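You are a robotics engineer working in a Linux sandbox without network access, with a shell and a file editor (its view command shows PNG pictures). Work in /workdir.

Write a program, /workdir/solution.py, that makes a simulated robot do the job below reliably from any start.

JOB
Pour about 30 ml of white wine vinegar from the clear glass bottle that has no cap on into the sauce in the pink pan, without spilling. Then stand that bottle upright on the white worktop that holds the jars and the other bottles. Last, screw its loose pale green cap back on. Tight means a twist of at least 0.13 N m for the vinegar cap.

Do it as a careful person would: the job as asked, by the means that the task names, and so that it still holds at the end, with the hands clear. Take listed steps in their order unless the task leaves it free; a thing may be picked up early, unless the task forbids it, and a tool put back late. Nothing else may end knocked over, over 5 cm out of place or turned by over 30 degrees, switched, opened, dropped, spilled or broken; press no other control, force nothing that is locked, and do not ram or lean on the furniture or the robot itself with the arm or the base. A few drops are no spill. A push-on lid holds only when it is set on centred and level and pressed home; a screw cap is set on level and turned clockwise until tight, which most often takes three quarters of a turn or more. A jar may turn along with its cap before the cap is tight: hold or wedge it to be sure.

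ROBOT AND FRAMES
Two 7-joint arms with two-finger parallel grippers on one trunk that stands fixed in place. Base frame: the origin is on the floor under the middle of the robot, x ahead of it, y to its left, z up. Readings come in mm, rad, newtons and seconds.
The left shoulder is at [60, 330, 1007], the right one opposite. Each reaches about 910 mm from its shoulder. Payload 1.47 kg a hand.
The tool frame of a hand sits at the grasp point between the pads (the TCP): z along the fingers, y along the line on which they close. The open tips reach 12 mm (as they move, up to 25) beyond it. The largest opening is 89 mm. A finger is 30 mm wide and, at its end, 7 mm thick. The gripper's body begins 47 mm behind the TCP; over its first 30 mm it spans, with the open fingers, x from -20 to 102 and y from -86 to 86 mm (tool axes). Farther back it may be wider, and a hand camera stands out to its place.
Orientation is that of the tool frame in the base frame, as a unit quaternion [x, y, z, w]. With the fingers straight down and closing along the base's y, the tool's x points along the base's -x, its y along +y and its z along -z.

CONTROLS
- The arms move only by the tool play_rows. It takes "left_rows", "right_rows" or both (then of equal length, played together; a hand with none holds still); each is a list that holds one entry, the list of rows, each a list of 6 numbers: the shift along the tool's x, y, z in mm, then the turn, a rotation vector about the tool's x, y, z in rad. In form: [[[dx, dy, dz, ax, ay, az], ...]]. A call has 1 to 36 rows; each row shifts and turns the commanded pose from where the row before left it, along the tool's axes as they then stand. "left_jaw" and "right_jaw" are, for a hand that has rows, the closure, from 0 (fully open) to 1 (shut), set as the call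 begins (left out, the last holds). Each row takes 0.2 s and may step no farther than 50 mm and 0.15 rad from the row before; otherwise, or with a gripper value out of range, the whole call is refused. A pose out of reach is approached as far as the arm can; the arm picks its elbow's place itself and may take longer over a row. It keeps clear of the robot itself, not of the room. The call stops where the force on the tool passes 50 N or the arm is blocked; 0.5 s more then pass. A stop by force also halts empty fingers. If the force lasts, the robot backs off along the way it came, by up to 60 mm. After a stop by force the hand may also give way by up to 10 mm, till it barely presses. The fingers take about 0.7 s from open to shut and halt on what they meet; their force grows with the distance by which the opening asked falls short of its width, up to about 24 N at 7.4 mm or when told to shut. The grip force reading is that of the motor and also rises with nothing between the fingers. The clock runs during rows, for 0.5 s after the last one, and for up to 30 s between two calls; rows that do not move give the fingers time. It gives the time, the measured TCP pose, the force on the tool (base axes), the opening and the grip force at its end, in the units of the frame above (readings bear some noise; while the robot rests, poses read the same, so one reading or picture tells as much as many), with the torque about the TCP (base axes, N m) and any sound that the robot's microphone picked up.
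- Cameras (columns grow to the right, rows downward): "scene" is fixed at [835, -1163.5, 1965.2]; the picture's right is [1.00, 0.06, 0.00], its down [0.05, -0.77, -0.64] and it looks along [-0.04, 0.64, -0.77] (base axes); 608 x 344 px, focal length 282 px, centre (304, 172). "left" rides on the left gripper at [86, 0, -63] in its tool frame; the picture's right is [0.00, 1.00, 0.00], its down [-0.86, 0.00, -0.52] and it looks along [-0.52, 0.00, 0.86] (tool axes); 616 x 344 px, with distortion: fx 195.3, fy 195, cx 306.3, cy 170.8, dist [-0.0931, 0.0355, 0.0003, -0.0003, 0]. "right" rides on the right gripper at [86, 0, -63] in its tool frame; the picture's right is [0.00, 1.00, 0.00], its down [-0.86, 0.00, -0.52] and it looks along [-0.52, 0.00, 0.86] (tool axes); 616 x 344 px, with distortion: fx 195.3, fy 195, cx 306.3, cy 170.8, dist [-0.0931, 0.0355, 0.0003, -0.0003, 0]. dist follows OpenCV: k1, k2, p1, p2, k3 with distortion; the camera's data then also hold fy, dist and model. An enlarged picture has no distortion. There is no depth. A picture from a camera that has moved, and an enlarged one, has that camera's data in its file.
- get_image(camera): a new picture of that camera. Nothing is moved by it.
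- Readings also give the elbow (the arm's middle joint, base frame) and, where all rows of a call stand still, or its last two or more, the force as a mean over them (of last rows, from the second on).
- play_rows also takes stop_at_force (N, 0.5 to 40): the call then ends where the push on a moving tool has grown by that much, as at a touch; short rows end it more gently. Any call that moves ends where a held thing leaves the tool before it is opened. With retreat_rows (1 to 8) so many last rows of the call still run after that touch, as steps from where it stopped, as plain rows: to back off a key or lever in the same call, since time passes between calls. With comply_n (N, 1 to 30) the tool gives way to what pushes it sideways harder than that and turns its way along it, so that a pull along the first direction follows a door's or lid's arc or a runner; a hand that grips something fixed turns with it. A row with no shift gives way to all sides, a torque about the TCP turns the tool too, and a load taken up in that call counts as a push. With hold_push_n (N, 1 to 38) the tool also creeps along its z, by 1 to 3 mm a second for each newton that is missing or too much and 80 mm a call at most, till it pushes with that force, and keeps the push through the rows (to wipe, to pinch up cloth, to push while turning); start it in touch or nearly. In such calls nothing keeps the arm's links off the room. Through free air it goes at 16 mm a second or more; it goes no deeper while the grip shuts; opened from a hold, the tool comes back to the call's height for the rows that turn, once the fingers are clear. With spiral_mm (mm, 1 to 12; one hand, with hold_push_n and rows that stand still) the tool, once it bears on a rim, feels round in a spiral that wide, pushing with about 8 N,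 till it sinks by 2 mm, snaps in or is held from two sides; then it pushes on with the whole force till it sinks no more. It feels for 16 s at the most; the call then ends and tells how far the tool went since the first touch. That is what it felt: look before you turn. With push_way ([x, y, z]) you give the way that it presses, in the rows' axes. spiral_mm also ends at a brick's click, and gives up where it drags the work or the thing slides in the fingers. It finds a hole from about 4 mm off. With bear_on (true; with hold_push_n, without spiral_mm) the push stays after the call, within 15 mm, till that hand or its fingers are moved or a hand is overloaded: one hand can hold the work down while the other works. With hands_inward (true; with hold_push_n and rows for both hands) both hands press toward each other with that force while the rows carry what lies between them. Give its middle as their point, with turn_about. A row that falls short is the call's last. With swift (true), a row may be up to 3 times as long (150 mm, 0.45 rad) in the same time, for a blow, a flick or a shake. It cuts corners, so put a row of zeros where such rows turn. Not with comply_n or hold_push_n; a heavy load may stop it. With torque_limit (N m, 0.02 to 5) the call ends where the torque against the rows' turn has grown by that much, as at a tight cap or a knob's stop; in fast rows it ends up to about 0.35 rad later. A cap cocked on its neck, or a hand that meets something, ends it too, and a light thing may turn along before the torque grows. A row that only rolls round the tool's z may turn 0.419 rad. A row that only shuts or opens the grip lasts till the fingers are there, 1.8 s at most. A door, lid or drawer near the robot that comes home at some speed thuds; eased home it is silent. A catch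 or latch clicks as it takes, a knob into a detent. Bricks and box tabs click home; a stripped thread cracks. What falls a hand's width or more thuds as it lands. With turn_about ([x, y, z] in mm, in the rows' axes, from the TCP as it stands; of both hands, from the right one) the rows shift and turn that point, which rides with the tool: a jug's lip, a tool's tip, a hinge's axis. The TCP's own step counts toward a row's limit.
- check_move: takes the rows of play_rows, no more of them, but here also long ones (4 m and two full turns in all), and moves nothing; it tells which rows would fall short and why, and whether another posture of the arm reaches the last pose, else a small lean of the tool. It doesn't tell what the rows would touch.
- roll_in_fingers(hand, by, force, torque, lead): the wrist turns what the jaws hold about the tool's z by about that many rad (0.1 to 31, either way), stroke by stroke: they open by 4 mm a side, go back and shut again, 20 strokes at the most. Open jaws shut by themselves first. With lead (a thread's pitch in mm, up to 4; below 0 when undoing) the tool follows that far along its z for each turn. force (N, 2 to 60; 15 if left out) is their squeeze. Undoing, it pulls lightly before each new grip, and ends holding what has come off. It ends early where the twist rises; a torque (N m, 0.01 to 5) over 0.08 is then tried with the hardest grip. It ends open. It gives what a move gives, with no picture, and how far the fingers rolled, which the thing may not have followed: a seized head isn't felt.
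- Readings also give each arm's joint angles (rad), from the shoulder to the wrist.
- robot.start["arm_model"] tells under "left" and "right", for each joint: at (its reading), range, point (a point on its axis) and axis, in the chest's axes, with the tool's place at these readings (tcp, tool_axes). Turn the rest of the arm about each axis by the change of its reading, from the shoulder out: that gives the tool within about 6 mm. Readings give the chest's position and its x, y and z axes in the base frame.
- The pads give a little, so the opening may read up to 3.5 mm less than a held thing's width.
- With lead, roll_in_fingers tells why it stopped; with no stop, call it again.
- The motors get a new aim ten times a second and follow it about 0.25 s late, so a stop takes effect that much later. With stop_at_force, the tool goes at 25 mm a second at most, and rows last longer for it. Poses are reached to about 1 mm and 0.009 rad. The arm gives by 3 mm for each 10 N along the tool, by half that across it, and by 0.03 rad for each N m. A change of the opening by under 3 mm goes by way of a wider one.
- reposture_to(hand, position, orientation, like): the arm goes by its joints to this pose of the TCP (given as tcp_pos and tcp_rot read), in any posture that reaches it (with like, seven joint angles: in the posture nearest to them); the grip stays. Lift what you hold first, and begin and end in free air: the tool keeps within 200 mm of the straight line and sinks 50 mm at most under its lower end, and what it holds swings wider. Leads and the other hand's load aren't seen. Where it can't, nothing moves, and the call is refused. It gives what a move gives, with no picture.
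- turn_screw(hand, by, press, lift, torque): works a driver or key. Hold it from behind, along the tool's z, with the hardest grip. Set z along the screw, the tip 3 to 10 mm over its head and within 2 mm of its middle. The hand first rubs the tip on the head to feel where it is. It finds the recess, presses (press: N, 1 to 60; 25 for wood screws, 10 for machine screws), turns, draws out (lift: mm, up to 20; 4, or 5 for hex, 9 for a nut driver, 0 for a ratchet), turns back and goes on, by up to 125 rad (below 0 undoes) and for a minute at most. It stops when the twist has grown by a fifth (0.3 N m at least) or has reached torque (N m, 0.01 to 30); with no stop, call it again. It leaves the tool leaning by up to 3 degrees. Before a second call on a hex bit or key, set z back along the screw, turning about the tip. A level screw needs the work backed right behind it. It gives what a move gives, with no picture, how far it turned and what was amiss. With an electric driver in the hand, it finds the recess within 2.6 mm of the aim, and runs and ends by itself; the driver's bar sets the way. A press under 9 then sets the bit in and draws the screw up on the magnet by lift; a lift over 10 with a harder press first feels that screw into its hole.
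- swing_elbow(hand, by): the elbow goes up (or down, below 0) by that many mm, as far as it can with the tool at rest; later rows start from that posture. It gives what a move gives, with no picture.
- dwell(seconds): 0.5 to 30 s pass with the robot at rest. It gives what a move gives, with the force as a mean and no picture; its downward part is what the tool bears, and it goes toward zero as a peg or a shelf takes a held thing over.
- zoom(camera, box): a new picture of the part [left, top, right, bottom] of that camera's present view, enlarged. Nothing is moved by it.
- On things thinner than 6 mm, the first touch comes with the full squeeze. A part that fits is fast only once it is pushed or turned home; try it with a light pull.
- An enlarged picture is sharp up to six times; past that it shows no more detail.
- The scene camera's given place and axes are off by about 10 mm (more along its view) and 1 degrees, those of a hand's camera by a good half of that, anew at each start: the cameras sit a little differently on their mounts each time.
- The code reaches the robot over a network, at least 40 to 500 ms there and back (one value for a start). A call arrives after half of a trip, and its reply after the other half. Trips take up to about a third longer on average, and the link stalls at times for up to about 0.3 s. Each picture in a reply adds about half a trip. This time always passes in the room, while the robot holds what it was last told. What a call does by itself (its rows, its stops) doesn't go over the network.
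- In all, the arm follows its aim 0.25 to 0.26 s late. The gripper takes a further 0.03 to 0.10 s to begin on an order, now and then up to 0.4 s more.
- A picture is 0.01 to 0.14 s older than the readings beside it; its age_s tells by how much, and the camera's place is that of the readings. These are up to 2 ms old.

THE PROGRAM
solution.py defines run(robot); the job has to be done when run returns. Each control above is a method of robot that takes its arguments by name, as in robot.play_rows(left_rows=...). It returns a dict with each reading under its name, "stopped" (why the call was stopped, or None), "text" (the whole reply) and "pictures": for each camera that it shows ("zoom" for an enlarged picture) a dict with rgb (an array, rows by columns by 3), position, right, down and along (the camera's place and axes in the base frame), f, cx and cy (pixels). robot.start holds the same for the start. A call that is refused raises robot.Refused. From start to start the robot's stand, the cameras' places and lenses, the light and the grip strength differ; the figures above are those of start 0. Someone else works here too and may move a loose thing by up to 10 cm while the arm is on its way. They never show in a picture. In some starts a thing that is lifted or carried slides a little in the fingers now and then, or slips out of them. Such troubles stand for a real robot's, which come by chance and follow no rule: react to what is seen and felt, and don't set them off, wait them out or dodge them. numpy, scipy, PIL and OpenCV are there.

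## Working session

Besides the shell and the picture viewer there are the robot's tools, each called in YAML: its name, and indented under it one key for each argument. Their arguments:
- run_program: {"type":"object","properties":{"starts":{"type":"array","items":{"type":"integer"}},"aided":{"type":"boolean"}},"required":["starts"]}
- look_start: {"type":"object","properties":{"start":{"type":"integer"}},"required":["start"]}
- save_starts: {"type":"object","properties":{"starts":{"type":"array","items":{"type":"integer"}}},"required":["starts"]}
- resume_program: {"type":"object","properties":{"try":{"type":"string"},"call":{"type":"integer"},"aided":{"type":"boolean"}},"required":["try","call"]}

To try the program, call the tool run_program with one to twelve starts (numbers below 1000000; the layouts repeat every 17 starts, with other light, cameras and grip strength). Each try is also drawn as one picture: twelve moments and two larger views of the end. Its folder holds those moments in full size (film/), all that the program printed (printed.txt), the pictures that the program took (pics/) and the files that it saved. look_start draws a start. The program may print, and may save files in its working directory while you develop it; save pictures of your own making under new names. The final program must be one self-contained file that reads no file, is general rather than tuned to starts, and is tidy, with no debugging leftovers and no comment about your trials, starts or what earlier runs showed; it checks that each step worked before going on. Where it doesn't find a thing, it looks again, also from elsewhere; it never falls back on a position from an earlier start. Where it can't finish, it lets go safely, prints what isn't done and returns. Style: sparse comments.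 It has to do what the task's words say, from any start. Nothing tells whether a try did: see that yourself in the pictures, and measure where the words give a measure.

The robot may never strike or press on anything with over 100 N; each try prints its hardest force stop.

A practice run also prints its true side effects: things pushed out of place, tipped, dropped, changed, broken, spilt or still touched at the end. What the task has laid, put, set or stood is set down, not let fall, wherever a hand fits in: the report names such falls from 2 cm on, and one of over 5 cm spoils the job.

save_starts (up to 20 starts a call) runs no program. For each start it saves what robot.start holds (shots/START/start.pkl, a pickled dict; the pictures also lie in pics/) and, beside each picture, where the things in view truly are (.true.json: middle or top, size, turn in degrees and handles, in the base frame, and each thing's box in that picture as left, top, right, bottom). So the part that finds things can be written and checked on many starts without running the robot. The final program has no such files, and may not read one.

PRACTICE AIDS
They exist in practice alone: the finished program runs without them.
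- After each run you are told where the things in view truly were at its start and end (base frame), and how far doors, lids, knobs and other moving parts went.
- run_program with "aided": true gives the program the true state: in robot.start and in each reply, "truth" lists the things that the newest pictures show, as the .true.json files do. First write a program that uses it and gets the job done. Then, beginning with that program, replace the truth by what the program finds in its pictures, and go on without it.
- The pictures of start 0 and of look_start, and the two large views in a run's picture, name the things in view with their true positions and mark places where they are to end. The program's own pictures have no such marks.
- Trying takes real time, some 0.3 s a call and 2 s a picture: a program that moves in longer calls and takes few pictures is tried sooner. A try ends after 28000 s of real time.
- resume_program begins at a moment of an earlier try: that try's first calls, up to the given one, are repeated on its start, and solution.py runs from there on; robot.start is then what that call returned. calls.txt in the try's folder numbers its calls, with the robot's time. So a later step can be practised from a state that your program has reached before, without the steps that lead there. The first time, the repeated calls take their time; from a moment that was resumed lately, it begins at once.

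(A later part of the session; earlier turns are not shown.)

View /workdir/pics/m.png

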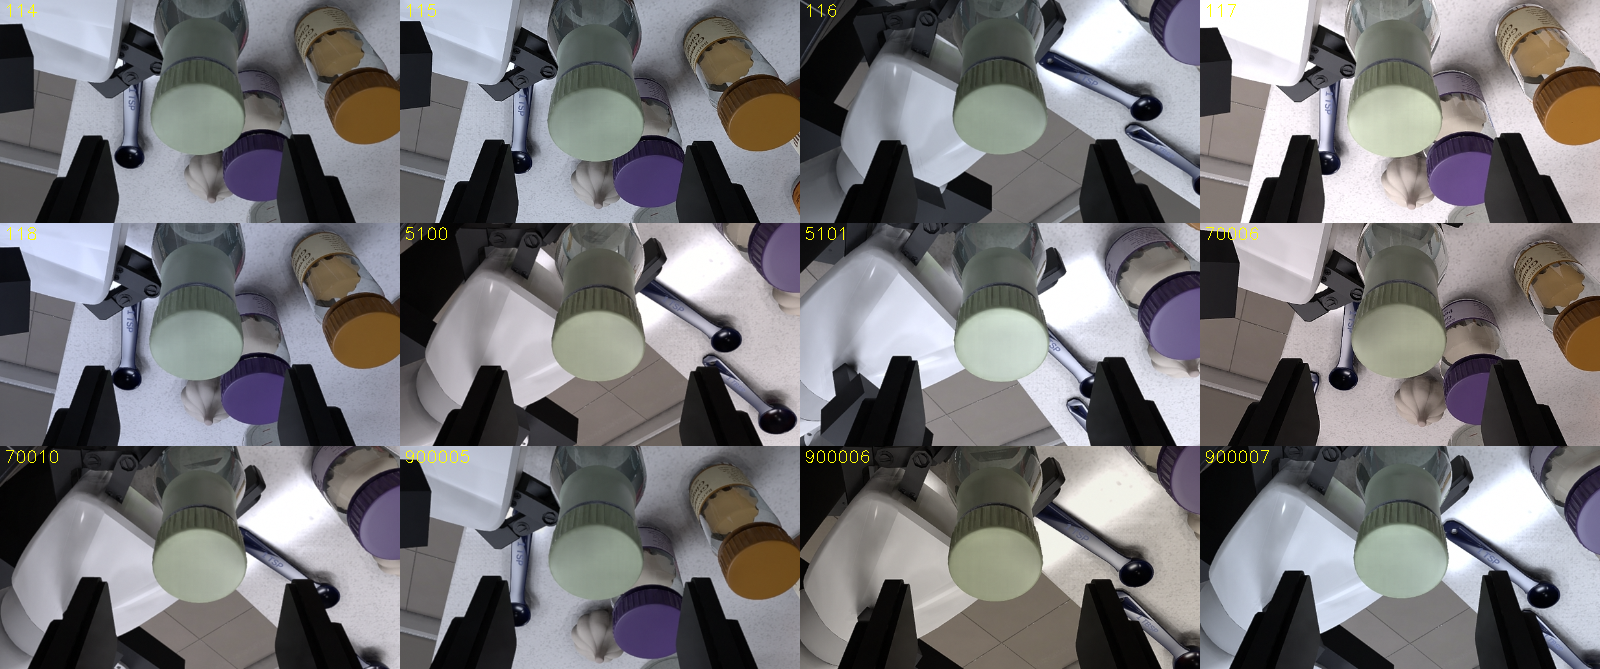

